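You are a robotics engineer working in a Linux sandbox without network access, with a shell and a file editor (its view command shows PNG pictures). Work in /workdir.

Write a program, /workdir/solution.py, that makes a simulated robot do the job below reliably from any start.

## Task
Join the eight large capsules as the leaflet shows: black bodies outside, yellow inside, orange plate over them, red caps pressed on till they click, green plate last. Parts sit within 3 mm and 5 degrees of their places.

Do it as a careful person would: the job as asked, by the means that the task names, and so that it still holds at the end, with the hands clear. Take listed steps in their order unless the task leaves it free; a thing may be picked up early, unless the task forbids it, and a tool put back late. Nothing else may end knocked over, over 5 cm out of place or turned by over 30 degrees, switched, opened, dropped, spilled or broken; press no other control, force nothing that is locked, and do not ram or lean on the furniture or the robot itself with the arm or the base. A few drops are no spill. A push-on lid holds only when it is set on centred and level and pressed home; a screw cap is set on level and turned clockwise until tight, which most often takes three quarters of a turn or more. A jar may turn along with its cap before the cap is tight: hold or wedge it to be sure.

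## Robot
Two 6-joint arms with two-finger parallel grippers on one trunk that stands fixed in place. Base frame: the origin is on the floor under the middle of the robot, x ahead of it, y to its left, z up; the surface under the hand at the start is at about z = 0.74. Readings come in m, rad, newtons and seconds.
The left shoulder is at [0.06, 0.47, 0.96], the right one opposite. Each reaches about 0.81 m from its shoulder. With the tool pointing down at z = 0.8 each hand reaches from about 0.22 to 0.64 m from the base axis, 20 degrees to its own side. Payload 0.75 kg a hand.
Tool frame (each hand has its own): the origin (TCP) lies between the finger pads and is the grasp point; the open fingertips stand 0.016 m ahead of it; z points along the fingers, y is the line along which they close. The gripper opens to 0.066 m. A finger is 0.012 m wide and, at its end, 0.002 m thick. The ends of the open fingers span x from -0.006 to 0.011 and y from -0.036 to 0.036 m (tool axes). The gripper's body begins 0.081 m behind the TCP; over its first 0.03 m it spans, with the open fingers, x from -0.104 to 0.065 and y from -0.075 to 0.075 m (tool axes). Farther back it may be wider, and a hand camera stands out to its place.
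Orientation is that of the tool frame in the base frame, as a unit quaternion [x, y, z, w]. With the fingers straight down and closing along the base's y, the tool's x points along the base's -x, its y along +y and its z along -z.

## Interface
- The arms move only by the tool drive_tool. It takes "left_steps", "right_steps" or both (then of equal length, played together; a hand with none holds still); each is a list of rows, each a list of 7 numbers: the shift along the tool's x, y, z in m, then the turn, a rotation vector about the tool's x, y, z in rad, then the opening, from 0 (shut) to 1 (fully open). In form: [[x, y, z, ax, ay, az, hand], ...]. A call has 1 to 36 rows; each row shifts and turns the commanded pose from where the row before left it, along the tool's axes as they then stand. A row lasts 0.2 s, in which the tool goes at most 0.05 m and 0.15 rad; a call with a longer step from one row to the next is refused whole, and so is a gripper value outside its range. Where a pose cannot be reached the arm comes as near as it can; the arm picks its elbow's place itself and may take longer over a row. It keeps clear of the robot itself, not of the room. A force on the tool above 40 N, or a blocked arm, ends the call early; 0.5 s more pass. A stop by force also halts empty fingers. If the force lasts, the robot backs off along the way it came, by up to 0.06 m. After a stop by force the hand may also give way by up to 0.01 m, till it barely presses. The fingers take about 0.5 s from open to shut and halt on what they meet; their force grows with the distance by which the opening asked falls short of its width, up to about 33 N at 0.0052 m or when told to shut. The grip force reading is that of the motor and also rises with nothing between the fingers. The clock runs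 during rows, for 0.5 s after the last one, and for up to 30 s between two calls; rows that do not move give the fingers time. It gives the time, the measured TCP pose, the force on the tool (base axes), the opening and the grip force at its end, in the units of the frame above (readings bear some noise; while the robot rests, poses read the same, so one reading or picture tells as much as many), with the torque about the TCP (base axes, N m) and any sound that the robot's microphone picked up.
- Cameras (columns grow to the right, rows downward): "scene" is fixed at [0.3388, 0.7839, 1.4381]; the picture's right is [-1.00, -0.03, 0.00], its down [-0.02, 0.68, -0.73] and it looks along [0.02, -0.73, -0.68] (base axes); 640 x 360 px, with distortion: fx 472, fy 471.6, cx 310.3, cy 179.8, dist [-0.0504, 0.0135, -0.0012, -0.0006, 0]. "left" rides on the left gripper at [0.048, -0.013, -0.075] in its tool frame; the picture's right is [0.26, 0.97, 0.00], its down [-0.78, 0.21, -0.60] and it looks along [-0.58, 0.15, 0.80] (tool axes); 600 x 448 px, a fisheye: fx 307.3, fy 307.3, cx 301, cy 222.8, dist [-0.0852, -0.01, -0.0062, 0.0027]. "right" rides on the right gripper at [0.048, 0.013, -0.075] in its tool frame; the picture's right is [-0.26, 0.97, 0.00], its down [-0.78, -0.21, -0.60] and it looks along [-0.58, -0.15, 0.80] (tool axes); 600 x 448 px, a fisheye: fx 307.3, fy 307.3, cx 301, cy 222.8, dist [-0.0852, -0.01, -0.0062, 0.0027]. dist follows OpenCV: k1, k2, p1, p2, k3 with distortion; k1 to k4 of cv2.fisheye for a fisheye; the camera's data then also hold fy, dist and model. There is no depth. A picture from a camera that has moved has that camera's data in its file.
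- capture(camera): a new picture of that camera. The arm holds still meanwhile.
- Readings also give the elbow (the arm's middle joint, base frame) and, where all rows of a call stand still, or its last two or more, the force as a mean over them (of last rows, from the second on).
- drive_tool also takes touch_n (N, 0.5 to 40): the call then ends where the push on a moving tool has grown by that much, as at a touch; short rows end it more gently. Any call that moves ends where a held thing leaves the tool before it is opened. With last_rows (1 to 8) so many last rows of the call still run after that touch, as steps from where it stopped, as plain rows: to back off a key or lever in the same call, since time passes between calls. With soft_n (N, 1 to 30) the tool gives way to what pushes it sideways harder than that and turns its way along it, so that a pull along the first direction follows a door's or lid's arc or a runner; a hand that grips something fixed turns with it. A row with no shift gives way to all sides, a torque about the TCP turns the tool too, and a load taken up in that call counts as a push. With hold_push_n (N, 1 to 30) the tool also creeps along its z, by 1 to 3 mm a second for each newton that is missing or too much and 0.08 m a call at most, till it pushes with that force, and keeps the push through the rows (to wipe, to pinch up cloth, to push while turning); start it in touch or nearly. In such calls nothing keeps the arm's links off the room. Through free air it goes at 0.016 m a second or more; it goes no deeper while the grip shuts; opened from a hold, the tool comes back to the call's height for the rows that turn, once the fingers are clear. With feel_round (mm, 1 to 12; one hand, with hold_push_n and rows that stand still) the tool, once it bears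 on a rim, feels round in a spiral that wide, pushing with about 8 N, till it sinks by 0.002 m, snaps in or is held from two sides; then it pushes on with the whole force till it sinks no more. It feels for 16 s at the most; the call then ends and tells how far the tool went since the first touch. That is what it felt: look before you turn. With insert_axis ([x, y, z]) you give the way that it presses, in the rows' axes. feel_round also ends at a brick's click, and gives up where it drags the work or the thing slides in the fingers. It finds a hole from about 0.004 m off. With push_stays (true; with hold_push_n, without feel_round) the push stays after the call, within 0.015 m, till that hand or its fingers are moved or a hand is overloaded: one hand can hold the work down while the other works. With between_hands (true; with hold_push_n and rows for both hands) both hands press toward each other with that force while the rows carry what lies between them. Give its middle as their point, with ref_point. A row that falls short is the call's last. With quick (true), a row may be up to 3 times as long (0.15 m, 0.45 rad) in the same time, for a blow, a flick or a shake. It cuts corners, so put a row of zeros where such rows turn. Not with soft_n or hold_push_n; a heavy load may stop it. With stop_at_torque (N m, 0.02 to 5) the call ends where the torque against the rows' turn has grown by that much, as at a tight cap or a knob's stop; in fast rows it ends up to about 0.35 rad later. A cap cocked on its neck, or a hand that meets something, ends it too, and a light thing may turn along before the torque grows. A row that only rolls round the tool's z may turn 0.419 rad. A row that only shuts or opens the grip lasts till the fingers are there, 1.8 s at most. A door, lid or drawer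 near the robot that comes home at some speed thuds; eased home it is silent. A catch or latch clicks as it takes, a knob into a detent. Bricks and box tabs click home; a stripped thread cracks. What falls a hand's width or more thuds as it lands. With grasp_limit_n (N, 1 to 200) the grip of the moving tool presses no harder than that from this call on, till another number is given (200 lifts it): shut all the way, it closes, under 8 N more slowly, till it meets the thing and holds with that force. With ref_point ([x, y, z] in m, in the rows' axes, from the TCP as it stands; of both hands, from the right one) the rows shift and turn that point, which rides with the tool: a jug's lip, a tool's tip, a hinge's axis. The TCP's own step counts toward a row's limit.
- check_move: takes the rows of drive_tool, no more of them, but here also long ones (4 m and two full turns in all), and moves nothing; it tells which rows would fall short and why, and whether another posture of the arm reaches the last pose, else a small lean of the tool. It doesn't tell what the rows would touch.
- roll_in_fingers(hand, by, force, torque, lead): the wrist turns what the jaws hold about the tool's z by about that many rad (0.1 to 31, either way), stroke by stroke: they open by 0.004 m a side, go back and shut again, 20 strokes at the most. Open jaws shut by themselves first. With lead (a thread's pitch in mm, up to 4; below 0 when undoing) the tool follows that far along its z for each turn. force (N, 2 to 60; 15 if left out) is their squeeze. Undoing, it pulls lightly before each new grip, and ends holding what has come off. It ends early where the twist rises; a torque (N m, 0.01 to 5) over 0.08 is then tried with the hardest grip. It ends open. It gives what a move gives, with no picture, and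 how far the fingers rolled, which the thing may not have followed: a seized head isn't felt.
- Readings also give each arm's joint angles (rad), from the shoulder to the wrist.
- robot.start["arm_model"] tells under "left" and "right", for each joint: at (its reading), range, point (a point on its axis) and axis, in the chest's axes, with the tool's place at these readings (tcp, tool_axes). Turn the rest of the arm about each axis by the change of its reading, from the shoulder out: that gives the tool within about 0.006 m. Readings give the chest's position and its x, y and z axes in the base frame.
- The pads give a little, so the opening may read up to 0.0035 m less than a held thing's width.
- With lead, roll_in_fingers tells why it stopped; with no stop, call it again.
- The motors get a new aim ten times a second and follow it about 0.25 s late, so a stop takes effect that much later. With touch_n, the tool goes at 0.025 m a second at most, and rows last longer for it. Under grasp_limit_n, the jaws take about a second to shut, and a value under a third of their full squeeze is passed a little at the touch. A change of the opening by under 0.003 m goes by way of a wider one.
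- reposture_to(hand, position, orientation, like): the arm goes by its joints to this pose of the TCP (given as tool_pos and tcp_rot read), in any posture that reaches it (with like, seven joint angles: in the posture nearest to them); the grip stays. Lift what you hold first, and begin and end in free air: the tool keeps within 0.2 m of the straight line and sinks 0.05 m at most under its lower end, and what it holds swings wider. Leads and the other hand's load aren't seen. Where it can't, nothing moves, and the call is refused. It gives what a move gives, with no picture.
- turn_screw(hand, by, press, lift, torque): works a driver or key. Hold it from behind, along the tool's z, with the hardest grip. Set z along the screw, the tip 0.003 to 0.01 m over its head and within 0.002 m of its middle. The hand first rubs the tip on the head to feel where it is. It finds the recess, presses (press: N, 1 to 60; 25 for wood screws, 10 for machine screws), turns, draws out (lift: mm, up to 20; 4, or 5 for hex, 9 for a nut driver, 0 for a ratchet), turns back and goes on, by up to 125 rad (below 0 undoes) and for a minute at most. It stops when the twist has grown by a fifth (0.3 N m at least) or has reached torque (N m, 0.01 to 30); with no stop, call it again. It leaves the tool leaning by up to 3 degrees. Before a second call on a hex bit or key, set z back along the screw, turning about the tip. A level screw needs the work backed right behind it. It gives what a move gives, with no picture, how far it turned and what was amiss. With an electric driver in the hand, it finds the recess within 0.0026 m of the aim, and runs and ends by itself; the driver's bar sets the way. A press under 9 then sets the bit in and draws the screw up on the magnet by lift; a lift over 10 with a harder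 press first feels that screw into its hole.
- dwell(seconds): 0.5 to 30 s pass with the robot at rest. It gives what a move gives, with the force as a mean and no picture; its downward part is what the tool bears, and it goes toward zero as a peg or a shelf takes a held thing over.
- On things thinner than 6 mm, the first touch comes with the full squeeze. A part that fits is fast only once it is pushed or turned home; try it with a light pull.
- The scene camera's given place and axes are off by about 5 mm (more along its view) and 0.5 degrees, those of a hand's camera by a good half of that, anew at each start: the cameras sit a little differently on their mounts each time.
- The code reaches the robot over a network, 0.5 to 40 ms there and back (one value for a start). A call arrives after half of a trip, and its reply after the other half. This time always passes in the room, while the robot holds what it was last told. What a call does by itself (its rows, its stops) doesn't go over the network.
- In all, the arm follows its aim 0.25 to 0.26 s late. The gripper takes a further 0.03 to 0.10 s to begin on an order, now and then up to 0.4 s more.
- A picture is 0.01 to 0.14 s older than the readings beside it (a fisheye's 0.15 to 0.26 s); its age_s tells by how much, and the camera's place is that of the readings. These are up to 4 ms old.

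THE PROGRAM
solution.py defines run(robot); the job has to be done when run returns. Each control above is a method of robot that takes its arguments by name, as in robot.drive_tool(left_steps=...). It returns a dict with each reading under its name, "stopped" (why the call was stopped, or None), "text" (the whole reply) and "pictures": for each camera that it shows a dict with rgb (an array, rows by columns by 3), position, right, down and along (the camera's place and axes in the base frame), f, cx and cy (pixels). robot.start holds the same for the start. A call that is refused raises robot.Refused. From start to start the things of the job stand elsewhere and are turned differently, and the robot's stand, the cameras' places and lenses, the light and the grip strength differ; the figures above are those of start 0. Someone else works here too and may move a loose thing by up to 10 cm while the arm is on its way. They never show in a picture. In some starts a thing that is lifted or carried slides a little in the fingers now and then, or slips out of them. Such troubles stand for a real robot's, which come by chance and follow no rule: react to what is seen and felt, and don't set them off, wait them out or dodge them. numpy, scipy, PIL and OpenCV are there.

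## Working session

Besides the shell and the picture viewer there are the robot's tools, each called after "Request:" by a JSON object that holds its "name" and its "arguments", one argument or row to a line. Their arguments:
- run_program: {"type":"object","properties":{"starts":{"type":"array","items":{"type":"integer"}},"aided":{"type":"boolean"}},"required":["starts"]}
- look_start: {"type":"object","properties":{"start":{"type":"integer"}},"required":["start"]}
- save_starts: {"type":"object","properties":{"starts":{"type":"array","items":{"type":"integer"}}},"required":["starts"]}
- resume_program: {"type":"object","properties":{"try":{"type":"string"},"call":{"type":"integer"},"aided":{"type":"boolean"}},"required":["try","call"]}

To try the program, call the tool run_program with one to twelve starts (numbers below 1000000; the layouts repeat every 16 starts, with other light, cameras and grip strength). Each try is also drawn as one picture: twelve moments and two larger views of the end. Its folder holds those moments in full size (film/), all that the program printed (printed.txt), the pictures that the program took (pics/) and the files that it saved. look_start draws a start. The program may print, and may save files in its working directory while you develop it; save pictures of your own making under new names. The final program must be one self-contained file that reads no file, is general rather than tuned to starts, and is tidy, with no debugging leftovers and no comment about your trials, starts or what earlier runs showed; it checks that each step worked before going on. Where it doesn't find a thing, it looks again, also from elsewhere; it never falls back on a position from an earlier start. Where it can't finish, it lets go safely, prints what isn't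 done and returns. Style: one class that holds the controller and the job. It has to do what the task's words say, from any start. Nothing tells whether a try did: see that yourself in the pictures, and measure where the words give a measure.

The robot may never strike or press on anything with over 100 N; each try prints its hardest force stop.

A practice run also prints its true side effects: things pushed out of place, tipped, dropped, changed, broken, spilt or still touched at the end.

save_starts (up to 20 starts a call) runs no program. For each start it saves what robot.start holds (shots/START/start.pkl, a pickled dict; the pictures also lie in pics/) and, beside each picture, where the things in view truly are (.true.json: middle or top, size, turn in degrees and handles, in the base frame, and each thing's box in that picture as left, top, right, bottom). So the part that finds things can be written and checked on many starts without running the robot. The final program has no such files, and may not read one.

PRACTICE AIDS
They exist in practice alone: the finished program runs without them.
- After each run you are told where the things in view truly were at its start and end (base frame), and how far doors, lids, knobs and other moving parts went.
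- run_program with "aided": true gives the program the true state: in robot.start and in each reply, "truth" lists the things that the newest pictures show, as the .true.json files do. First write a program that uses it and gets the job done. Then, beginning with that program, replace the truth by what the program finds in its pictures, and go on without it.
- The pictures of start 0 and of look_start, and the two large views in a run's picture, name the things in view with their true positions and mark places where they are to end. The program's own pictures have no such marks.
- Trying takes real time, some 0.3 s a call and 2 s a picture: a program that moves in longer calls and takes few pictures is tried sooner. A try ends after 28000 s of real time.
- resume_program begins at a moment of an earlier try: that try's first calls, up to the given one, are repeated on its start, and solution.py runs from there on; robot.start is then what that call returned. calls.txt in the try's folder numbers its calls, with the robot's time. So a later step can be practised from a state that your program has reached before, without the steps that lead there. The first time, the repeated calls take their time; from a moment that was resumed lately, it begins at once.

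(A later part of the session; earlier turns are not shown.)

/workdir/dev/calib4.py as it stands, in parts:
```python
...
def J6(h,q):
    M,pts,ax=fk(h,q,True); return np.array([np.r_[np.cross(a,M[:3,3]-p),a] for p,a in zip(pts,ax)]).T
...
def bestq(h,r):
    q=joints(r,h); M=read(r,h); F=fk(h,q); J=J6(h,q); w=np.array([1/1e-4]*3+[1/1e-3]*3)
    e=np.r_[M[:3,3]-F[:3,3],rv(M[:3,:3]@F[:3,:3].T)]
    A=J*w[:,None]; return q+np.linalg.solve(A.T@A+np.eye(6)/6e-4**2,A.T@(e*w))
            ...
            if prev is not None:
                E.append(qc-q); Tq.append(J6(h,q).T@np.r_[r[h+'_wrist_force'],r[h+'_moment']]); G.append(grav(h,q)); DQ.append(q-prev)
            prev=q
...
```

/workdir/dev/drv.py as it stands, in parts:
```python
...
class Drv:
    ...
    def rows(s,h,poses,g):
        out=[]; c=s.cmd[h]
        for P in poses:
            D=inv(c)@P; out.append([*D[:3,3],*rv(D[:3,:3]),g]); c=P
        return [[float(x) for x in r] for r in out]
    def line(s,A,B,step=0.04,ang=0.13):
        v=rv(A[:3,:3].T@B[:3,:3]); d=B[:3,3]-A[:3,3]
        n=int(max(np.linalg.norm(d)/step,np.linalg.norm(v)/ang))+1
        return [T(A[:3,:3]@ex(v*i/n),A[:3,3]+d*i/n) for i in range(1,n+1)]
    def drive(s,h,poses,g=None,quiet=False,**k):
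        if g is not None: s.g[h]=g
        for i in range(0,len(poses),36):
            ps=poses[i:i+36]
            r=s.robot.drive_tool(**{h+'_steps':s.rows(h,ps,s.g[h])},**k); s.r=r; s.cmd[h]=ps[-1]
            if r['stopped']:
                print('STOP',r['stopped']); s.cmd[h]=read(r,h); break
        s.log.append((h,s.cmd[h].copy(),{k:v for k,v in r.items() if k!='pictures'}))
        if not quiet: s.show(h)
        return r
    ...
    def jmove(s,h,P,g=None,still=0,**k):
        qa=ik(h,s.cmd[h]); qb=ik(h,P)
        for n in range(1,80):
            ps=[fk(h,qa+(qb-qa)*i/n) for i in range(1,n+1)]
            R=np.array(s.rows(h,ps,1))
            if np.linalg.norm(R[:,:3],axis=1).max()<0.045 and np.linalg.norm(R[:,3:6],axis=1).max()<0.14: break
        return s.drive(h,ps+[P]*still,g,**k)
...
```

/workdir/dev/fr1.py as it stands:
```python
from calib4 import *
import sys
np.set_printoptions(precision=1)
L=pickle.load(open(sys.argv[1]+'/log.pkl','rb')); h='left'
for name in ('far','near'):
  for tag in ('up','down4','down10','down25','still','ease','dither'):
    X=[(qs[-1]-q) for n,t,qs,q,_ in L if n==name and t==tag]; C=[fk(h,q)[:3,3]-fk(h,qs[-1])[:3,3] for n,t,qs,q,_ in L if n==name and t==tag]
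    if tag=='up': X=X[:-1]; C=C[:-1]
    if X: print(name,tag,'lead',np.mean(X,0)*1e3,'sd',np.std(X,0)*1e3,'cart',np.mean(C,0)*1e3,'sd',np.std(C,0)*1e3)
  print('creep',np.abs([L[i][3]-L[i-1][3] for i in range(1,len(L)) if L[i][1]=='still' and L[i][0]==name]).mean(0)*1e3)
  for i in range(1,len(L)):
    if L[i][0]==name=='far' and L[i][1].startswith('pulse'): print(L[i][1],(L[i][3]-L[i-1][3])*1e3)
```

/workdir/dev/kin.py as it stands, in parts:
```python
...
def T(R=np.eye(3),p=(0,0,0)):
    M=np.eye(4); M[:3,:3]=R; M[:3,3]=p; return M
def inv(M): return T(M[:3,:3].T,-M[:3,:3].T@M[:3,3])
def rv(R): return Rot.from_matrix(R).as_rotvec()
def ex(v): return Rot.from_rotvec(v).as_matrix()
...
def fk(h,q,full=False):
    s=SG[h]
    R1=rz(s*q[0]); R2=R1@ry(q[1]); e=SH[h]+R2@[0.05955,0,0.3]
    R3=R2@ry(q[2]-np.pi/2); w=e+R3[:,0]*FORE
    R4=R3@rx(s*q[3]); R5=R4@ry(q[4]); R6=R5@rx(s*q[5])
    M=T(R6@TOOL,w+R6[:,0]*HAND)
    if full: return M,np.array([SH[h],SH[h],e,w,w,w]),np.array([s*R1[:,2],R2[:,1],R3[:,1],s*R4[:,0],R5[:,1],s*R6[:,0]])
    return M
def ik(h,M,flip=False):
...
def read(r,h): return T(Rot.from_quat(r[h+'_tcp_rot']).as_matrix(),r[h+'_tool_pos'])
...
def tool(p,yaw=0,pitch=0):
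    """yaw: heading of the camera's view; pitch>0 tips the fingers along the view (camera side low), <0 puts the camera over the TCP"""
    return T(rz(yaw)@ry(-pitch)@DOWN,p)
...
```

```bash
cd /workdir/dev; python3 -c "
from calib4 import *
np.set_printoptions(precision=1)
L=pickle.load(open('../runs/009_start0/log.pkl','rb')); h='left'
for i,(n,t,qs,q,tm) in enumerate(L):
    if t=='still' or (i>=66 and i<88) or i>125: continue
    A,B=fk(h,q),fk(h,qs[-1]); print(i,n,t,'%.1f'%(tm-L[i-1][4]),(qs[-1]-q)*1e3,(A[:3,3]-B[:3,3])*1e3,rv(A[:3,:3]@B[:3,:3].T)*1e3)
" | awk 'NR%2==0 || NR<8 || NR>46'
```

```text
0 far up -327.0 [ -3.7 -33.2  -0.2  14.4  -1.6  -6.8] [ -1.7   2.  -20.6] [33.3 13.3 -0.6]
1 far down4 1.5 [ 3.3  4.9  4.3  8.9  0.3 -2.4] [3.7 0.8 4.9] [ -3.1 -12.    2.9]
3 far up 1.1 [ -3.7 -30.7  -3.8  12.8  -6.4  -5.8] [ -2.8   3.1 -20.8] [37.2 17.7 -0.2]
4 far down4 1.3 [  1.8  -2.3  18.4   9.1 -10.6   0.9] [ 3.9 -0.5  4.8] [  1.6 -11.2   0.8]
6 far up 1.3 [ -2.2 -31.8   9.3   8.6  -8.9  -1.6] [ -0.8   1.3 -16.9] [28.9 13.7 -1. ]
7 far down4 1.5 [ 2.1 -5.3 20.6  7.4 -8.6  1.6] [ 4.2 -1.   3.9] [ -0.1 -10.7   0.5]
9 far up 1.1 [ -6.2 -35.5   8.7   9.8 -16.   -4.3] [ -3.5   1.2 -20. ] [37.6 20.4 -1.5]
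10 far down4 1.3 [ 5.7  2.   4.6  3.1 -3.5  8.4] [3.6 2.1 2.8] [ 2.7 -6.2 -1.9]
13 far down4 1.4 [  4.4  -7.4  25.4   3.2 -13.6   4.9] [ 4.9 -0.4  3.8] [ 0.6 -7.1  2.1]
16 far down4 1.3 [ 3.9 -1.5 13.3  0.1 -5.6  5.3] [ 3.4 -0.1  3.5] [-2.6 -5.3  0.4]
19 far down10 2.5 [ 4.1  2.2  9.1  5.5 -8.2  5.3] [3.5 1.4 4.3] [ 3.  -7.7 -0.3]
22 far down10 2.5 [  4.6  -5.6  25.4   2.5 -17.5   7.2] [4.7 0.1 4.6] [ 2.8 -6.   1.3]
25 far down10 2.5 [  2.1  -3.9  25.1   2.2 -17.7   8.4] [ 3.5 -1.   5.5] [ 2.1 -6.7 -2.1]
28 far down10 2.5 [ 1.9  2.9 11.1  2.3 -6.9  5.2] [ 2.5 -0.5  5.4] [-2.1 -7.6 -1.9]
31 far down10 2.5 [  2.9  -5.1  24.1   2.2 -15.3   4.8] [ 3.9 -0.8  4.6] [ 0.5 -5.9  1.4]
34 far down10 2.5 [ 2.8 -2.1 17.9  7.3 -9.1  5. ] [ 4.2 -0.3  4.8] [  1.2 -11.3  -1.7]
37 far down25 5.5 [  5.2  -5.2   9.2   2.3 -11.1   5.2] [ 2.9  2.6 -0.6] [9.2 0.9 2.3]
40 far down25 5.5 [ 8.4  3.4  3.  -3.3  3.8 10.3] [4.6 1.7 3.4] [-6.1 -5.7 -0.7]
43 far down25 5.5 [ 6.5  3.4 -0.8  2.4  5.3  5.6] [3.9 2.  2.3] [-2.7 -7.5 -0.4]
46 far down25 5.5 [11.3  0.3 -1.5 -6.4  8.9 13.3] [5.1 3.  0.1] [-4.9 -2.1 -0.8]
49 far down25 5.5 [  8.9   7.1 -11.8   0.8  15.8   7.5] [4.2 3.1 1.3] [-5.6 -7.9 -1.6]
52 far down25 5.5 [ 10.6   8.1 -23.5   0.2  24.5   8.7] [ 3.8  4.7 -1.7] [-4.3 -5.9 -2.7]
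55 far ease 2.9 [ 14.8  12.7 -24.4  -4.8  23.2  13.3] [5.1 6.1 0.5] [-7.1 -4.6 -0.8]
57 far ease 2.9 [ 11.7   8.5 -30.2   0.3  15.5  12. ] [ 2.4  8.  -4.6] [ 9.3  2.3 -2.6]
59 far ease 2.9 [ 12.1   7.5 -28.2   0.6  28.2   7.1] [ 4.   5.9 -3.5] [-3.4 -4.5 -0.7]
61 far ease 2.9 [ 10.8   6.9 -16.1  -1.7  15.6  10.4] [ 4.   4.6 -0.5] [-2.3 -3.7 -1.5]
63 far ease 2.9 [ 11.1   3.7 -16.7   0.3  12.1   8.1] [ 3.7  5.9 -2.9] [ 3.8 -0.4  1. ]
64 far up 1.1 [  4.2 -32.6  -8.8  -1.4   3.4  10.5] [ -0.9   4.7 -23.5] [32.1 23.4 -5.5]
65 far ease 2.9 [11.3  3.2 -9.  -3.3 12.8 10.4] [ 4.7  4.  -0.5] [-3.6 -3.   0.1]
88 far pulse-26 1.1 [ 13.2  -0.4 -14.5   6.8  18.5   6.9] [ 4.2  6.9 -3.4] [ 3.1 -6.7  0. ]
89 far pulse-30 1.3 [ 8.1 -1.3 -7.4 -1.8 11.6 12.3] [ 2.3  3.7 -2.3] [ 1.7 -3.6 -3.5]
90 far up 1.1 [  3.7  13.4 -40.4   2.7  24.4  10.5] [-1.7  5.3 -4.5] [  7.1  -0.8 -12. ]
91 far dither 4.7 [  5.4  -7.1 -21.7   0.4  14.2   5.4] [ -0.2   5.2 -11.2] [13.4  8.6 -2.7]
92 far dither 4.7 [  6.6  -6.8 -21.    2.4  15.6   8.2] [  0.8   5.4 -10.6] [13.8  5.2 -5.1]
93 far dither 4.7 [  5.8  -6.8 -19.4   5.2  19.3   2.9] [ 1.4  4.4 -9.7] [ 9.3  1.2 -2.7]
94 far dither 4.8 [  3.9 -10.  -18.    2.9  19.7   5.1] [  0.3   3.3 -11.2] [ 9.8  3.3 -5.9]
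95 far dither 4.7 [  6.5 -12.2 -19.6   3.6  17.3   3.1] [  0.9   5.4 -13.3] [14.3  6.9 -1.3]
96 far dither 4.7 [  3.2 -10.8 -30.1   3.1  19.7   5. ] [ -2.2   5.7 -16.1] [20.  11.2 -6.7]
97 far dither 4.7 [  4.3  -3.4 -23.4   7.3  19.2   5.4] [ 0.5  4.5 -9. ] [11.9 -0.4 -7. ]
98 far dither 4.7 [  3.4  -4.9 -20.5   0.4  15.7   2.9] [-0.7  3.7 -9.3] [ 8.6  6.2 -2.8]
99 near up 2.6 [  2.2 -17.1 -31.    9.3  25.2  -5.6] [ -5.9   6.3 -15.8] [16.2 16.4 -3.3]
100 near down4 1.3 [13.9  0.8 -7.9  0.5 21.   9.2] [ 4.1  3.6 -0.8] [-8.3 -8.2  0.4]
102 near up 1.1 [  7.3 -17.9 -26.7   2.9  25.3   6.4] [ -3.8   6.7 -15. ] [14.  15.7 -5.5]
103 near down4 1.3 [13.3  4.1 -7.9  4.2 16.1  6.2] [4.  4.1 0.6] [-5.6 -9.3  1.2]
105 near up 1.1 [  5.4 -19.4 -18.3  -2.2  13.5   6.4] [ -3.9   5.6 -13.9] [15.2 20.6 -1.8]
106 near down4 1.3 [ 11.6   2.3 -10.5   9.2  22.8  -7.6] [ 3.7  3.6 -0.5] [ -9.8 -11.1   7.7]
108 near up 1.1 [  2.8 -20.3 -30.2   4.8  25.5  -0.4] [ -6.1   6.2 -17. ] [16.5 19.8 -4.8]
109 near down4 1.3 [11.5  5.8 -7.6 -0.7 16.3  8.2] [3.4 2.9 1.3] [-9.2 -8.6  0.7]
111 near up 1.1 [  2.5 -20.  -17.2   0.6  12.8   4.6] [ -4.3   4.5 -13.9] [16.5 19.4 -4.7]
112 near down4 1.3 [12.9  1.9  0.8 -0.6 10.9  9.5] [5.2 2.5 1.7] [-7.5 -9.   2. ]
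114 near up 1.1 [  5.  -18.8 -22.6   0.5  19.8   6.5] [ -4.2   5.6 -14.5] [14.6 17.9 -5.3]
115 near down4 1.3 [12.   4.2 -4.2 -0.5 11.   6.4] [3.8 3.3 1.3] [-6.7 -6.8  4. ]
117 near up 1.1 [ -0.3 -15.2 -27.4  11.6  20.9  -9.5] [ -5.7   5.1 -14. ] [15.8 14.2 -2.7]
118 near down10 2.5 [13.3  2.5 -1.3 -0.1 12.9  6.1] [5.1 2.9 1.5] [-8.9 -8.9  4.9]
120 near up 1.1 [  6.2 -18.1 -22.8   6.2  20.7   4.2] [ -3.3   6.3 -14.1] [16.3 14.4 -5.6]
121 near down10 2.5 [11.6  5.5 -4.6  6.  17.8  4. ] [4.9 2.4 2.3] [ -9.9 -14.5   0.1]
123 near up 1.1 [  4.3 -18.9 -22.7   0.2  19.8   3.1] [ -4.5   5.4 -14.6] [13.4 18.6 -2.7]
124 near down10 2.5 [13.5  2.  -4.6  4.6 19.8  2.6] [5.2 3.  0.8] [-10.3 -12.2   3.7]
```

```bash
cd /workdir; cat > solution.py <<'EOF'
import sys; sys.path.insert(0,'/workdir/dev')
from drv import *
from calib4 import bestq,J6
np.set_printoptions(suppress=True,linewidth=200,precision=1)
def run(robot):
    d=Drv(robot); h='left'
    d.jmove('right',tool([0.2,-0.62,1.0],-0.8),quiet=True)
    P=tool([0.42,0.25,0.9],0,0); d.jmove(h,P,quiet=True)
    print(robot.check_move(left_steps=[[0,0,0,0,0,0,1]])['text'])
    print(robot.check_move(left_steps=[[0.7,0,0,0,0,0,1]])['text'])
    M0=read(d.r,h)
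    def show(tag,r):
        nonlocal M0
        D=inv(M0)@read(r,h); M0=read(r,h); print(tag,D[:3,3]*1e3,rv(D[:3,:3])*1e3,r[h+'_wrist_force'],r[h+'_moment'])
    def rep(tag,rows,n):
        for i in range(n): r=robot.drive_tool(left_steps=rows)
        show(tag,r)
    rep('pre',[[0,0.002,0,0,0,0.004,1]]*10,1)
    rep('y .04x36x10=14.4',[[0,0.00004,0,0,0,0,1]]*36,10)
    rep('y .14x36x5=25.2',[[0,0.00014,0,0,0,0,1]]*36,5)
    rep('rz .4x36x5=72',[[0,0,0,0,0,0.0004,1]]*36,5)
    rep('rz .04x36x10=14.4',[[0,0,0,0,0,0.00004,1]]*36,10)
    cyc=[[0,0,-0.01,0,0,0,1]]*2+[[0,0,0.005,0,0,0,1]]*4
    for k in range(5): rep('cyc z',cyc*6,2)
    A=tool([0,0,0],0,0); B=tool([0.02,0.01,0.02],0.1,0.1); d.cmd[h]=A
    cyc=d.rows(h,[B]+d.line(B,A,0.008),1)
    for k in range(5): rep('cyc rot',cyc*6,2)
    for k in range(3): rep('cyc rot single',cyc,12)
    for k in range(3):
        for i in range(12): robot.drive_tool(left_steps=cyc[:1]); r=robot.drive_tool(left_steps=cyc[1:])
        show('cyc split',r)
EOF
```

```text
(no output)
```

Request:
{"name": "run_program", "arguments": {
  "starts": [0],
  "aided": true
}}

```text
start 0: the program ran to its end; ended at 510 s after 163 calls; force stops 0; side effects: none; picture: runs/010_start0/film.png
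truly, at the start (base frame, m): large charcoal capsule body middle [0.464, 0.371, 0.757], turned 73.0 degrees; large turmeric capsule body middle [0.247, 0.027, 0.757], turned -11.0 degrees; large turmeric capsule body middle [0.278, 0.096, 0.769], turned -41.0 degrees; large charcoal capsule body middle [0.501, 0.209, 0.769], turned -117.0 degrees; large charcoal capsule body middle [0.338, 0.333, 0.757], turned 119.0 degrees; large turmeric capsule body middle [0.258, 0.229, 0.757], turned 29.0 degrees; large turmeric capsule body middle [0.518, 0.335, 0.757], turned 127.0 degrees; large charcoal capsule body middle [0.548, 0.153, 0.769], turned -35.0 degrees; large middle plate middle [0.345, 0.01, 0.767], turned -90.0 degrees; large capping plate middle [0.56, -0.203, 0.77], turned -90.0 degrees; large red cap middle [0.626, -0.261, 0.75], turned 163.0 degrees; large red cap middle [0.421, -0.246, 0.762], turned 117.0 degrees; large red cap middle [0.404, -0.192, 0.762], turned 146.0 degrees; large red cap middle [0.58, 0.057, 0.762], turned 12.0 degrees; large red cap middle [0.568, 0.016, 0.762], turned -108.0 degrees; large red cap middle [0.571, 0.092, 0.762], turned -118.0 degrees
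truly, at the end (base frame, m): large charcoal capsule body middle [0.464, 0.371, 0.757], turned 73.0 degrees; large turmeric capsule body middle [0.247, 0.027, 0.757], turned -11.0 degrees; large turmeric capsule body middle [0.278, 0.096, 0.769], turned -41.0 degrees; large charcoal capsule body middle [0.501, 0.209, 0.769], turned -117.0 degrees; large charcoal capsule body middle [0.338, 0.333, 0.757], turned 119.0 degrees; large turmeric capsule body middle [0.258, 0.229, 0.757], turned 29.0 degrees; large turmeric capsule body middle [0.518, 0.335, 0.757], turned 127.0 degrees; large charcoal capsule body middle [0.548, 0.153, 0.769], turned -35.0 degrees; large middle plate middle [0.345, 0.01, 0.767], turned -90.0 degrees; large capping plate middle [0.56, -0.203, 0.77], turned -90.0 degrees; large red cap middle [0.626, -0.261, 0.75], turned 163.0 degrees; large red cap middle [0.506, -0.346, 0.75], turned 20.0 degrees; large red cap middle [0.58, 0.057, 0.762], turned 12.0 degrees; large red cap middle [0.568, 0.016, 0.762], turned -108.0 degrees; large red cap middle [0.571, 0.092, 0.762], turned -118.0 degrees; large red cap middle [0.567, -0.018, 0.762], turned 16.0 degrees
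every row is in reach
every row is in reach
pre [ 2.8 17.7 13.3] [-9.8 14.1 36. ] [8.2, -4.0, -1.7] [0.11, 0.06, 0.07]
y .04x36x10=14.4 [ 0.8  2.1 -3.4] [ 5.9 -6.1  0. ] [0.8, -0.4, -1.4] [0.0, 0.0, 0.05]
y .14x36x5=25.2 [ 0.3 15.7  2.1] [-3.9  6.1 -0. ] [6.0, -4.2, -1.5] [0.0, -0.05, 0.06]
rz .4x36x5=72 [ 0.9  1.5 -1.9] [-0.1  1.9 60. ] [-1.9, 0.3, -0.4] [-0.04, 0.03, 0.09]
rz .04x36x10=14.4 [-0.8 -0.2 -1.1] [-0.2 -4.   4. ] [1.1, -0.2, 0.3] [0.0, -0.01, 0.03]
cyc z [-1.5 -0.3 -6.3] [  5.3 -14.3  -0. ] [0.3, -0.3, 2.2] [0.03, 0.08, 0.0]
cyc z [-0.9 -0.3  0.6] [0. 0. 0.] [0.6, -1.2, 2.5] [0.06, 0.06, -0.01]
cyc z [-0.1 -0.3 -0.9] [0. 0. 0.] [1.7, -0.9, 2.0] [0.03, 0.06, 0.01]
cyc z [0.2 0.3 1.4] [ 0.1  2.  -0. ] [0.8, -1.0, 2.3] [0.04, 0.07, 0.06]
cyc z [0.1 0.1 0.3] [-0.1 -2.   0. ] [0.6, -0.6, 2.5] [0.06, 0.02, 0.05]
cyc rot [0.8 1.9 1.1] [ -5.9   4.3 -10. ] [-2.3, 1.2, 1.2] [0.04, -0.1, 0.04]
cyc rot [-1.9 -2.2 -1.9] [ 5.7 -8.3  6. ] [0.7, 0.1, 2.1] [-0.04, -0.06, 0.05]
cyc rot [-0.2 -0.1  2.3] [-6.   0.3 -1.9] [2.0, 0.6, 2.4] [0.1, 0.04, 0.09]
cyc rot [ 0.3 -1.8  0.5] [ 1.9 -2.1 -0. ] [2.2, 0.0, 3.1] [0.03, -0.05, 0.02]
cyc rot [-0.   1.8 -0.2] [-4.1 -1.8 -4. ] [0.8, -0.6, 2.3] [0.04, 0.01, 0.08]
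cyc rot single [ 1.6 -1.8  1.5] [0.2 4.  4. ] [-0.1, 0.0, 1.5] [0.04, -0.1, 0.02]
cyc rot single [0.2 1.  0.5] [-9.9  2.5  0.1] [-1.0, 0.9, 1.5] [0.01, -0.06, 0.07]
cyc rot single [ 1.1 -0.8  0.2] [-1.8  4.1  0. ] [-0.4, 1.7, 2.6] [0.03, -0.02, 0.05]
cyc split [-0.3 -3.   0.3] [ 1.7 -6.1  1.9] [0.8, -0.7, 2.3] [-0.01, -0.09, 0.03]
cyc split [-1.6 -0.5  1.7] [-5.9  2.3 -3.9] [-0.5, 0.7, 2.3] [0.04, -0.08, 0.02]
cyc split [1.6 0.5 0.6] [ 1.9 -2.1 -0. ] [-0.4, 1.1, 1.7] [-0.01, -0.1, 0.06]
```

```bash
cd /workdir; cat runs/010_start0/printed.txt | cut -c1-400 | head -8
```

```text
every row is in reach
every row is in reach
pre [ 2.8 17.7 13.3] [-9.8 14.1 36. ] [8.2, -4.0, -1.7] [0.11, 0.06, 0.07]
y .04x36x10=14.4 [ 0.8  2.1 -3.4] [ 5.9 -6.1  0. ] [0.8, -0.4, -1.4] [0.0, 0.0, 0.05]
y .14x36x5=25.2 [ 0.3 15.7  2.1] [-3.9  6.1 -0. ] [6.0, -4.2, -1.5] [0.0, -0.05, 0.06]
rz .4x36x5=72 [ 0.9  1.5 -1.9] [-0.1  1.9 60. ] [-1.9, 0.3, -0.4] [-0.04, 0.03, 0.09]
rz .04x36x10=14.4 [-0.8 -0.2 -1.1] [-0.2 -4.   4. ] [1.1, -0.2, 0.3] [0.0, -0.01, 0.03]
cyc z [-1.5 -0.3 -6.3] [  5.3 -14.3  -0. ] [0.3, -0.3, 2.2] [0.03, 0.08, 0.0]
```

```bash
cd /workdir
python3 - <<'EOF'
s=open('dev/drv.py').read()
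s=s.replace("D=inv(c)@P; out.append([*D[:3,3],*rv(D[:3,:3]),g]); c=P","D=inv(c)@P; v=np.round([*D[:3,3],*rv(D[:3,:3])],4); out.append([*v,g]); c=c@T(ex(v[3:]),v[:3]); s.end=c")
s=s.replace("s.r=r; s.cmd[h]=ps[-1]","s.r=r; s.cmd[h]=s.end")
open('dev/drv.py','w').write(s)
EOF
cat > solution.py <<'EOF'
import sys; sys.path.insert(0,'/workdir/dev')
from drv import *
from calib4 import bestq,J6
np.set_printoptions(suppress=True,linewidth=200,precision=1)
def run(robot):
    d=Drv(robot); h='left'; t0=time.time()
    d.jmove('right',tool([0.2,-0.62,1.0],-0.8),quiet=True)
    out=[]
    def send(tag,qs):
        d.drive(h,[fk(h,q) for q in qs],quiet=True); q=bestq(h,d.r); out.append((name,tag,np.array(qs),q,d.r['time'],d.r)); pickle.dump(out,open('log.pkl','wb')); return q
    for name,P in (('far',tool([0.47,0.0,0.86],-0.84+np.pi+0.35,-0.45)),('near',tool([0.42,0.18,0.83],-0.68+np.pi+0.4,-0.35))):
        d.jmove(h,P,quiet=True); q0=ik(h,P); U=P.copy(); U[2,3]+=0.012; qu=ik(h,U); dq=q0-qu
        s=np.where(dq>=0,1,-1)
        for n,amp in ((4,0.04),(10,0.04),(25,0.04)):
            for k in range(6):
                send('up',[q0-s*amp*(i+1)/3 for i in range(3)])
                send('down%d'%n,[q0-s*amp*(1-(i+1)/n) for i in range(n)])
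                send('still',[q0]*2)
        for k in range(6):
            send('up',[q0-s*amp*(i+1)/3 for i in range(3)])
            send('ease',[q0-s*amp*(1-(i+1)/12)**2 for i in range(12)])
        mid=np.array([0,-0.011,0.004,0,-0.006,0]); q=out[-1][3]; w=np.array([0.5,1.2,1.1,1.2,0.6,0.6])
        for sg in (1,-1):
            for A in (4,6,8,10,12,14,16,18,20,23,26,30):
                c=q+mid; q=send('pulse%d'%(sg*A),[c,c+sg*A*1e-3*w,c])
        send('up',[q+(q0-q)*(i+1)/8 for i in range(8)])
        for k in range(8):
            q=send('dither',[q0+w*np.array([1,1,-1,1,1,1])*(-1)**i*0.022*(1-i/20) for i in range(21)])
    print(time.time()-t0)
EOF
sed -i 's/for n,t,qs,q,_ in L/for n,t,qs,q,*_ in L/g' dev/fr1.py
```

```text
(no output)
```

Request:
{"name": "run_program", "arguments": {
  "starts": [0],
  "aided": true
}}

```text
start 0: the program ran to its end; ended at 379 s after 201 calls; force stops 0; side effects: none; picture: runs/011_start0/film.png
truly, at the start (base frame, m): large charcoal capsule body middle [0.464, 0.371, 0.757], turned 73.0 degrees; large turmeric capsule body middle [0.247, 0.027, 0.757], turned -11.0 degrees; large turmeric capsule body middle [0.278, 0.096, 0.769], turned -41.0 degrees; large charcoal capsule body middle [0.501, 0.209, 0.769], turned -117.0 degrees; large charcoal capsule body middle [0.338, 0.333, 0.757], turned 119.0 degrees; large turmeric capsule body middle [0.258, 0.229, 0.757], turned 29.0 degrees; large turmeric capsule body middle [0.518, 0.335, 0.757], turned 127.0 degrees; large charcoal capsule body middle [0.548, 0.153, 0.769], turned -35.0 degrees; large middle plate middle [0.345, 0.01, 0.767], turned -90.0 degrees; large capping plate middle [0.56, -0.203, 0.77], turned -90.0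 degrees; large red cap middle [0.626, -0.261, 0.75], turned 163.0 degrees; large red cap middle [0.421, -0.246, 0.762], turned 117.0 degrees; large red cap middle [0.404, -0.192, 0.762], turned 146.0 degrees; large red cap middle [0.58, 0.057, 0.762], turned 12.0 degrees; large red cap middle [0.568, 0.016, 0.762], turned -108.0 degrees; large red cap middle [0.571, 0.092, 0.762], turned -118.0 degrees
truly, at the end (base frame, m): large charcoal capsule body middle [0.464, 0.371, 0.757], turned 73.0 degrees; large turmeric capsule body middle [0.247, 0.027, 0.757], turned -11.0 degrees; large turmeric capsule body middle [0.278, 0.096, 0.769], turned -41.0 degrees; large charcoal capsule body middle [0.501, 0.209, 0.769], turned -117.0 degrees; large charcoal capsule body middle [0.338, 0.333, 0.757], turned 119.0 degrees; large turmeric capsule body middle [0.258, 0.229, 0.757], turned 29.0 degrees; large turmeric capsule body middle [0.518, 0.335, 0.757], turned 127.0 degrees; large charcoal capsule body middle [0.548, 0.153, 0.769], turned -35.0 degrees; large middle plate middle [0.345, 0.01, 0.767], turned -90.0 degrees; large capping plate middle [0.56, -0.203, 0.77], turned -90.0 degrees; large red cap middle [0.626, -0.261, 0.75], turned 163.0 degrees; large red cap middle [0.421, -0.246, 0.762], turned 117.0 degrees; large red cap middle [0.506, -0.346, 0.75], turned 20.0 degrees; large red cap middle [0.58, 0.057, 0.762], turned 12.0 degrees; large red cap middle [0.568, 0.016, 0.762], turned -108.0 degrees; large red cap middle [0.571, 0.092, 0.762], turned -118.0 degrees
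159.8480052947998
```

```bash
cd /workdir/dev; python3 fr1.py ../runs/011_start0
```

```text
far up lead [ -3.9 -31.3   2.2  13.2 -11.5  -9.2] sd [1.2 4.8 9.2 2.7 6.9 5.1] cart [ -2.4   2.7 -19.3] sd [0.9 0.7 1.2]
far down4 lead [ 4.5  1.8  7.9  6.5 -3.9  2. ] sd [1.2 3.1 7.4 2.6 4.4 3.1] cart [4.  1.3 3.9] sd [0.6 1.  1. ]
far down10 lead [ 5.4  3.8  7.6  5.8 -6.6  2.9] sd [1.5 2.  4.5 0.7 3.2 1.7] cart [4.1 1.9 4.9] sd [0.9 0.6 0.5]
far down25 lead [  4.2  -0.7  13.2  10.4 -12.3  -5.9] sd [1.4 2.1 4.2 3.5 4.4 4.7] cart [4.3 1.9 3.9] sd [0.8 0.6 1.5]
far still lead [ 4.3  0.7  9.1  8.5 -7.7 -1.1] sd [1.6 3.4 6.  3.7 5.3 5.6] cart [3.9 1.8 3.5] sd [0.7 0.9 1.6]
far ease lead [  5.5   0.4  10.2   9.1 -10.6  -8.4] sd [1.6 3.1 4.9 0.9 3.8 2.2] cart [4.4 2.6 3.6] sd [0.3 1.3 1.3]
far dither lead [ -0.5 -19.5  13.1  11.4 -18.7  -6.4] sd [0.9 3.  2.7 2.3 3.9 2.1] cart [ 0.4  2.6 -8.3] sd [0.9 0.9 2.5]
creep [0.4 1.  0.7 1.  1.6 0.8]
pulse4 [  0.3   0.    0.4 -12.6   8.3   7.1]
pulse6 [  0.1  -0.3   0.2 -12.3  12.2   9.7]
pulse8 [-0.2 -0.2 -1.6 -3.  12.7  5.2]
pulse10 [ 0.7  0.3 -3.4 -9.2 15.3  6.8]
pulse12 [-0.2 -0.2  1.2 -5.4 12.5  7.1]
pulse14 [ 0.3  1.4  1.5 -4.7  9.5  8.9]
pulse16 [ 0.6  0.4 11.9 -7.1  2.3 14.2]
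pulse18 [ 3.2  5.5 -0.7 -6.2 12.6 10.8]
pulse20 [ 0.5  0.4  1.2 -0.5 12.1  7.9]
pulse23 [ 0.5  2.4  6.8 -5.9  5.6  9.2]
pulse26 [ 0.3  7.2  2.3  0.1 12.1  7. ]
pulse30 [ 2.1  8.6  3.1 -4.7 17.2  7.2]
pulse-4 [-0.  -0.7 -7.2 -9.4 14.3  1.6]
pulse-6 [ -0.4   0.7  -3.  -10.1   4.7   3.4]
pulse-8 [ -0.   -1.2   1.5 -11.1  10.9   3.8]
pulse-10 [-0.5  0.5 -8.9 -7.9  9.2  1. ]
pulse-12 [ -0.1  -1.1 -22.4  -5.7  14.7  -1.2]
pulse-14 [ -0.7   2.8 -18.7 -12.5   7.4   1.1]
pulse-16 [ -2.2  -0.4 -21.5 -11.9  10.4   0. ]
pulse-18 [ -1.2  -0.9 -22.5  -9.8  12.9  -1.1]
pulse-20 [ -1.8   1.4 -33.2  -6.2  25.4  -6.1]
pulse-23 [ -1.6   0.2   1.2 -14.2   3.2   4.1]
pulse-26 [ -4.7  -6.2   3.5 -14.8  -1.8   5. ]
pulse-30 [ -2.3  -1.  -10.2 -10.7   7.2   0.4]
near up lead [ -8.3 -11.5 -12.   17.4  -1.3 -19.2] sd [2.9 2.8 5.3 7.6 7.5 6.5] cart [-5.3  2.  -8.8] sd [1.  0.6 0.7]
near down4 lead [  2.1   9.5   9.5   6.6 -14.6  -9.4] sd [1.  1.6 4.2 2.1 3.9 3.4] cart [3.2 0.3 6.6] sd [0.7 0.5 1. ]
near down10 lead [  2.9  10.2   6.7   9.5  -7.6 -13.8] sd [1.3 2.2 3.4 3.9 3.7 3.4] cart [3.7 0.2 6.5] sd [0.4 0.6 0.8]
near down25 lead [  2.8  12.1   0.6  19.3   1.1 -18.4] sd [1.4 1.7 1.8 6.8 3.9 2.8] cart [3.9 0.8 6.3] sd [0.5 0.5 0.6]
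near still lead [  2.2  10.2   5.   12.   -6.5 -14. ] sd [1.4 2.2 4.8 7.3 7.1 4.9] cart [3.3 0.4 6.1] sd [0.6 0.5 0.8]
near ease lead [  0.3  12.5  -3.1  29.8   7.  -26.7] sd [1.5 1.4 3.4 4.2 3.1 3.2] cart [3.6 0.5 6. ] sd [0.7 0.6 0.6]
near dither lead [ -4.6   1.   -7.9  28.3   6.1 -27.2] sd [1.5 1.9 1.7 3.  2.8 2.6] cart [-0.4  1.  -0.8] sd [0.3 0.7 0.8]
creep [0.5 0.4 0.6 0.5 0.5 0.2]
```

```bash
cd /workdir/dev; cat > fr2.py <<'EOF'
from calib4 import *
import sys,os,importlib.util
np.set_printoptions(precision=1)
L=pickle.load(open('../runs/011_start0/log.pkl','rb')); h='left'
start=pickle.load(open('../shots/0/start.pkl','rb'))
calls=[]
class Fake:
    def __init__(s): s.start=start; s.i=0
    def drive_tool(s,**k):
        fr=sys._getframe(2).f_code.co_name
        if fr=='send': r=L[s.i][5]; s.i+=1
        else: r=dict(start); r['stopped']=None
        if 'left_steps' in k: calls.append((np.array(k['left_steps']),r if fr=='send' else None))
        return r
os.chdir('/tmp'); spec=importlib.util.spec_from_file_location('s','/workdir/runs/011_start0/solution.py'); m=importlib.util.module_from_spec(spec); spec.loader.exec_module(m); m.run(Fake())
pickle.dump(calls,open('/tmp/calls.pkl','wb'))
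def sim(kind):
    c=read(start,h); out=[]
    for rows,r in calls:
        for v in rows:
            n=c@T(ex(v[3:6]),v[:3])
            if 'p' in kind: n[:3,3]=np.round(n[:3,3],4)
            if 'q' in kind: n[:3,:3]=Rot.from_quat(np.round(Rot.from_matrix(n[:3,:3]).as_quat(),4)).as_matrix()
            if 'v' in kind: n[:3,:3]=ex(np.round(rv(n[:3,:3]),4))
            if 'd' in kind: n[:3,:3]=ex(np.round(c[:3,:3]@v[3:6],4))@c[:3,:3]
            c=n
        if r: out.append((c.copy(),r))
    return out
for kind in ('','p','pq','pv','pd'):
    S=sim(kind); E=[];Y=[]
    for c,r in S:
        q=bestq(h,r); M,pts,ax=fk(h,q,True); F=np.array(r.get(h+'_mean force',r[h+'_wrist_force'])); E.append(ik(h,c)-q)
        Y.append([np.cross(pts[3]-p,F)@a for p,a in zip(pts[:3],ax[:3])]+list(ax[3:]@r[h+'_moment']))
    E,Y=np.array(E),np.array(Y); print(kind,'mean lead by fifths'); 
    for part in np.array_split(np.arange(len(E)),6): print('   ',E[part].mean(0)*1e3,Y[part].mean(0)*[1,1,1,100,100,100])
EOF
python3 fr2.py
```

```text
0.6415150165557861
 mean lead by fifths
    [ 1.6 -8.1  4.3  8.8 -6.2 -1. ] [-0.2 -0.1 -0.1  0.3  2.1 -0.9]
    [  1.4 -13.3   9.3  11.2 -12.4  -8. ] [-0.1  0.1  0.1  0.3  0.5  1.1]
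    [  0.1 -14.2  10.4   9.3 -17.1  -5.5] [-0.   0.2  0.2  0.5  0.4 -0.2]
    [ -0.8   1.9   2.6   9.1 -10.2 -12.8] [-0.1 -0.1 -0.2  0.1  2.4 -0.2]
    [ -2.6   3.3  -6.1  22.1   3.2 -21.4] [-0.   0.1  0.1  0.5  1.1  0.9]
    [ -3.   -2.1  -6.6  36.6   2.1 -35.5] [ 0.   0.7 -0.1  0.9 -0.1  0.8]
p mean lead by fifths
    [ 1.  -7.7  3.3  9.3 -5.7 -2. ] [-0.2 -0.1 -0.1  0.3  2.1 -0.9]
    [ -1.5  -8.9   6.2  12.4 -14.3 -11.1] [-0.1  0.1  0.1  0.3  0.5  1.1]
    [ -3.9  -7.7   6.5  10.2 -20.8  -9.1] [-0.   0.2  0.2  0.5  0.4 -0.2]
    [ -7.8   8.8   1.2  10.4 -17.  -19.6] [-0.1 -0.1 -0.2  0.1  2.4 -0.2]
    [-13.7  11.1 -13.9  27.7   0.8 -36.5] [-0.   0.1  0.1  0.5  1.1  0.9]
    [-15.4   8.9 -17.8  40.9  -2.3 -50.2] [ 0.   0.7 -0.1  0.9 -0.1  0.8]
pq mean lead by fifths
    [ 0.8 -7.8  4.1  9.3 -6.2 -1.9] [-0.2 -0.1 -0.1  0.3  2.1 -0.9]
    [ -2.5 -12.5  16.1  15.4 -25.5 -12.4] [-0.1  0.1  0.1  0.3  0.5  1.1]
    [ -5.3 -11.8  19.   13.6 -34.6 -11.2] [-0.   0.2  0.2  0.5  0.4 -0.2]
    [-10.6  17.1  -3.4  21.  -21.8 -32.1] [-0.1 -0.1 -0.2  0.1  2.4 -0.2]
    [-15.8  24.3 -21.5  39.    0.4 -48. ] [-0.   0.1  0.1  0.5  1.1  0.9]
    [-19.6  24.7 -23.5  46.6  -6.6 -58.9] [ 0.   0.7 -0.1  0.9 -0.1  0.8]
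pv mean lead by fifths
    [ 1.  -7.3  2.5  9.1 -4.9 -1.9] [-0.2 -0.1 -0.1  0.3  2.1 -0.9]
    [ -0.7  -9.6   6.   10.8 -12.1  -9.1] [-0.1  0.1  0.1  0.3  0.5  1.1]
    [ -3.1  -9.8   8.1   9.2 -18.2  -7.3] [-0.   0.2  0.2  0.5  0.4 -0.2]
    [ -5.5   7.   -1.2   8.2 -10.  -16.1] [-0.1 -0.1 -0.2  0.1  2.4 -0.2]
    [-13.2   7.7 -12.7  23.7   6.  -34. ] [-0.   0.1  0.1  0.5  1.1  0.9]
    [-17.2   2.9 -12.1  38.8   0.8 -51.6] [ 0.   0.7 -0.1  0.9 -0.1  0.8]
pd mean lead by fifths
    [ 1.6 -9.   5.6  8.3 -7.3 -0.7] [-0.2 -0.1 -0.1  0.3  2.1 -0.9]
    [  0.6 -13.   12.6  10.5 -18.2  -8. ] [-0.1  0.1  0.1  0.3  0.5  1.1]
    [ -1.8 -13.2  15.6   8.3 -25.7  -5.2] [-0.   0.2  0.2  0.5  0.4 -0.2]
    [ -5.6   8.1   2.6  11.7 -19.1 -19.1] [-0.1 -0.1 -0.2  0.1  2.4 -0.2]
    [-13.   11.8 -14.6  36.8   1.9 -40.9] [-0.   0.1  0.1  0.5  1.1  0.9]
    [-17.9  11.3 -17.9  51.7  -4.7 -56.6] [ 0.   0.7 -0.1  0.9 -0.1  0.8]
```

```bash
cd /workdir; cat > solution.py <<'EOF'
import sys; sys.path.insert(0,'/workdir/dev')
from drv import *
from calib4 import bestq,J6
np.set_printoptions(suppress=True,linewidth=200,precision=1)
def run(robot):
    d=Drv(robot); h='left'
    P=tool([0.42,0.25,0.9],0.6,0.3); d.jmove(h,P,quiet=True)
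    M0=None
    def rep(tag,v,back,n=5):
        nonlocal M0
        for i in range(n): r=robot.drive_tool(left_steps=[list(map(float,v))+[1]]*30+[list(map(float,back))+[1]])
        r=robot.drive_tool(left_steps=[[0.01,0.01,0.01,0.03,0.03,0.03,1],[0,0,0,-0.03,-0.03,-0.03,1]]+[[-0.0025,-0.0025,-0.0025,0,0,0,1]]*4+[[0,0,0,0,0,0,1]]*5)
        if M0 is not None: D=inv(M0)@read(r,h); print(tag,D[:3,3]*1e3,rv(D[:3,:3])*1e3)
        M0=read(r,h)
    z=np.zeros(3); u=np.array([3,6,-7])*1e-4
    rep('pre',[0]*6,[0]*6,1); rep('none',[0]*6,[0]*6,1)
    for e in (0,2e-5,-2e-5): rep('shift %g'%e,[*(u+e*np.sign(u)),*z],[*(-30*u),*z])
    for e in (0,2e-5,-2e-5): rep('turn %g'%e,[*z,*(u+e*np.sign(u))],[*z,*(-30*u)])
    u=np.array([13,16,-27])*1e-4
    rep('turn big',[*z,*u],[*z,*(-30*u)])
    u=np.array([0.3,0.6,-0.7])*1e-3
    rep('both',[*u,*u*3],(lambda D:[*D[:3,3],*rv(D[:3,:3])])(inv(np.linalg.matrix_power(T(ex(u*3),u),30))))
EOF
```

```text
(no output)
```

Request:
{"name": "run_program", "arguments": {
  "starts": [0],
  "aided": true
}}

```text
start 0: the program ran to its end; ended at 311 s after 53 calls; force stops 0; side effects: none; picture: runs/012_start0/film.png
truly, at the start (base frame, m): large charcoal capsule body middle [0.464, 0.371, 0.757], turned 73.0 degrees; large turmeric capsule body middle [0.247, 0.027, 0.757], turned -11.0 degrees; large turmeric capsule body middle [0.278, 0.096, 0.769], turned -41.0 degrees; large charcoal capsule body middle [0.501, 0.209, 0.769], turned -117.0 degrees; large charcoal capsule body middle [0.338, 0.333, 0.757], turned 119.0 degrees; large turmeric capsule body middle [0.258, 0.229, 0.757], turned 29.0 degrees; large turmeric capsule body middle [0.518, 0.335, 0.757], turned 127.0 degrees; large charcoal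 capsule body middle [0.548, 0.153, 0.769], turned -35.0 degrees; large middle plate middle [0.345, 0.01, 0.767], turned -90.0 degrees; large capping plate middle [0.56, -0.203, 0.77], turned -90.0 degrees; large red cap middle [0.626, -0.261, 0.75], turned 163.0 degrees; large red cap middle [0.421, -0.246, 0.762], turned 117.0 degrees; large red cap middle [0.404, -0.192, 0.762], turned 146.0 degrees; large red cap middle [0.58, 0.057, 0.762], turned 12.0 degrees; large red cap middle [0.568, 0.016, 0.762], turned -108.0 degrees; large red cap middle [0.571, 0.092, 0.762], turned -118.0 degrees
truly, at the end (base frame, m): large charcoal capsule body middle [0.464, 0.371, 0.757], turned 73.0 degrees; large turmeric capsule body middle [0.247, 0.027, 0.757], turned -11.0 degrees; large turmeric capsule body middle [0.278, 0.096, 0.769], turned -41.0 degrees; large charcoal capsule body middle [0.501, 0.209, 0.769], turned -117.0 degrees; large charcoal capsule body middle [0.338, 0.333, 0.757], turned 119.0 degrees; large turmeric capsule body middle [0.258, 0.229, 0.757], turned 29.0 degrees; large turmeric capsule body middle [0.518, 0.335, 0.757], turned 127.0 degrees; large charcoal capsule body middle [0.548, 0.153, 0.769], turned -35.0 degrees; large middle plate middle [0.345, 0.01, 0.767], turned -90.0 degrees; large capping plate middle [0.56, -0.203, 0.77], turned -90.0 degrees; large red cap middle [0.626, -0.261, 0.75], turned 163.0 degrees; large red cap middle [0.421, -0.246, 0.762], turned 117.0 degrees; large red cap middle [0.404, -0.192, 0.762], turned 146.0 degrees; large red cap middle [0.506, -0.346, 0.75], turned 20.0 degrees; large red cap middle [0.58, 0.057, 0.762], turned 12.0 degrees; large red cap middle [0.568, 0.016, 0.762], turned -108.0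 degrees
none [0.8 0.  0.5] [-1.5  1.3  6.6]
shift 0 [-0.5  1.1 -0.6] [-0.7 -1.8 -8.2]
shift 2e-05 [ 1.1 -1.4 -0.6] [ 3.2  2.5 12.3]
shift -2e-05 [-0.7  0.9  0. ] [-1.2  1.8 -4.3]
turn 0 [ 1.2 -0.2  1.9] [  4.1 -13.2  -0.6]
turn 2e-05 [-0.2 -0.9 -0.4] [ 7.5 10.7  1.3]
turn -2e-05 [-0.2  1.5 -1.3] [ 8.2 -6.2  0.1]
turn big [-0.6 -0.2  0.9] [-6.6 -6.4 12. ]
both [-1.2  0.2 -1.9] [-8.8 -8.9 -5.5]
```

```bash
cd /workdir/dev; cat > fr3.py <<'EOF'
from calib4 import *
np.set_printoptions(precision=2)
L=pickle.load(open('../runs/011_start0/log.pkl','rb')); h='left'
E=[];W=[];N=[];Q=[]
for n,t,qs,q,tm,r in L:
    if t[:2] not in ('up','do','ea'): continue
    E.append(qs[-1]-q); W.append(np.r_[r[h+'_wrist_force'],r[h+'_moment']]); N.append(n); Q.append(q)
E,W,Q=map(np.array,(E,W,Q)); N=np.array(N)
for n in ('far','near'):
    m=np.flatnonzero(N==n)[:48]; dE=np.diff(E[m],axis=0); dW=np.diff(W[m],axis=0); q=Q[m].mean(0); M,pts,ax=fk(h,q,True)
    Y={'tcp':dW@J6(h,q),'wrist':np.c_[dW[:,:3]@np.array([np.cross(a,pts[3]-p) for p,a in zip(pts[:3],ax[:3])]).T,dW[:,3:]@ax[3:].T],
       'tcpF':np.c_[dW[:,:3]@J6(h,q)[:3,:3],dW[:,3:]@ax[3:].T]}
    for k,y in Y.items():
        kp=(y*dE).sum(0)/(dE*dE).sum(0); print(n,k,-kp,'res',(y-kp*dE).std(0),'of',y.std(0))
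    x=np.linalg.lstsq(dE,dW,rcond=None)[0]; print(x.T,(dW-dE@x).std(0))
EOF
python3 fr3.py
```

```text
far tcp [ 36.62 115.27 104.55 -38.88  16.3    4.8 ] res [0.45 0.95 1.86 0.17 0.63 0.05] of [0.56 3.92 2.26 0.29 0.64 0.07]
far wrist [ 32.76 109.42  93.33   3.61  -4.92   4.8 ] res [0.37 0.7  1.47 0.03 0.12 0.05] of [0.48 3.68 1.86 0.04 0.13 0.07]
far tcpF [ 41.87 118.76 110.56   3.61  -4.92   4.8 ] res [0.45 1.01 1.97 0.03 0.12 0.05] of [0.59 4.05 2.39 0.04 0.13 0.07]
[[-546.86   32.83  174.69   93.32  283.88  246.74]
 [ 607.61   -1.74 -182.93 -158.5  -352.1  -332.96]
 [ -34.49  175.11  162.61   77.76   81.22    4.82]
 [  -2.2     1.24    3.36   -0.02    3.71    1.14]
 [  -4.46    2.43    3.91    0.86    4.84    3.21]
 [   0.94   -0.78   -2.03   -1.37   -3.32   -1.61]] [1.92 2.36 0.8  0.06 0.05 0.05]
near tcp [ 41.92 144.73 141.93  -7.76 -35.69   0.92] res [0.32 0.4  0.82 0.31 0.45 0.04] of [0.55 3.31 2.44 0.32 0.48 0.05]
near wrist [ 38.58 120.95 110.14   0.62   9.55   0.92] res [0.3  0.39 0.58 0.04 0.11 0.04] of [0.51 2.78 1.87 0.04 0.12 0.05]
near tcpF [ 41.96 149.54 148.38   0.62   9.55   0.92] res [0.33 0.41 0.87 0.04 0.11 0.04] of [0.55 3.42 2.55 0.04 0.12 0.05]
[[-171.73  120.37   28.6    69.23   17.08  120.02]
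 [ 104.45  -10.76  -50.46   22.61  -66.98  -23.2 ]
 [ 120.67  201.51   92.57   30.05   42.65  -18.53]
 [   0.27    2.51    0.15    2.66   -1.87    1.17]
 [  -2.25    3.89    1.15    5.81   -0.07    5.91]
 [   4.9    -0.29   -2.83   -3.46   -0.67   -3.98]] [1.08 0.79 0.59 0.05 0.05 0.04]
```

```bash
cd /workdir; cat > solution.py <<'EOF'
import sys; sys.path.insert(0,'/workdir/dev')
from drv import *
from calib4 import bestq,J6
np.set_printoptions(suppress=True,linewidth=200,precision=1)
def run(robot):
    d=Drv(robot); h='left'
    P=tool([0.47,0.0,0.88],-0.84,0.45); d.jmove(h,P,quiet=True)
    rad=np.array([np.cos(-0.854),np.sin(-0.854),0]); Z=[[0,0,0,0,0,0,1]]
    robot.drive_tool(left_steps=Z*36)
    out=[]
    def rep(tag,f,n=12,**k):
        F=[];X=[]
        for i in range(n):
            r=robot.drive_tool(left_steps=[list(v)+[1] for v in f((-1)**i)]+Z*3,**k); F.append(np.dot(r.get('left_mean force',r['left_wrist_force']),rad)); X.append(np.dot(r['left_tool_pos'],rad)*1e3-303); out.append((tag,r))
        print(tag,'\n  F',np.array(F),'\n  x',np.array(X))
    rep('still',lambda s:[[0]*6])
    for a in (1e-4,4e-4,1.5e-3): rep('y %g'%a,lambda s:[[0,s*a,0,0,0,0]])
    rep('still',lambda s:[[0]*6],6)
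    rep('rot',lambda s:[[0,0,0,0,0,s*0.002]])
    rep('net0',lambda s:[[0,1e-3,0,0,0,0],[0,-1e-3,0,0,0,0]])
    rep('many',lambda s:[[0,s*1e-4,0,0,0,0]]*15)
    rep('touch',lambda s:[[0,s*1.5e-3,0,0,0,0]],touch_n=30)
    pickle.dump(out,open('log.pkl','wb'))
EOF
```

```text
(no output)
```

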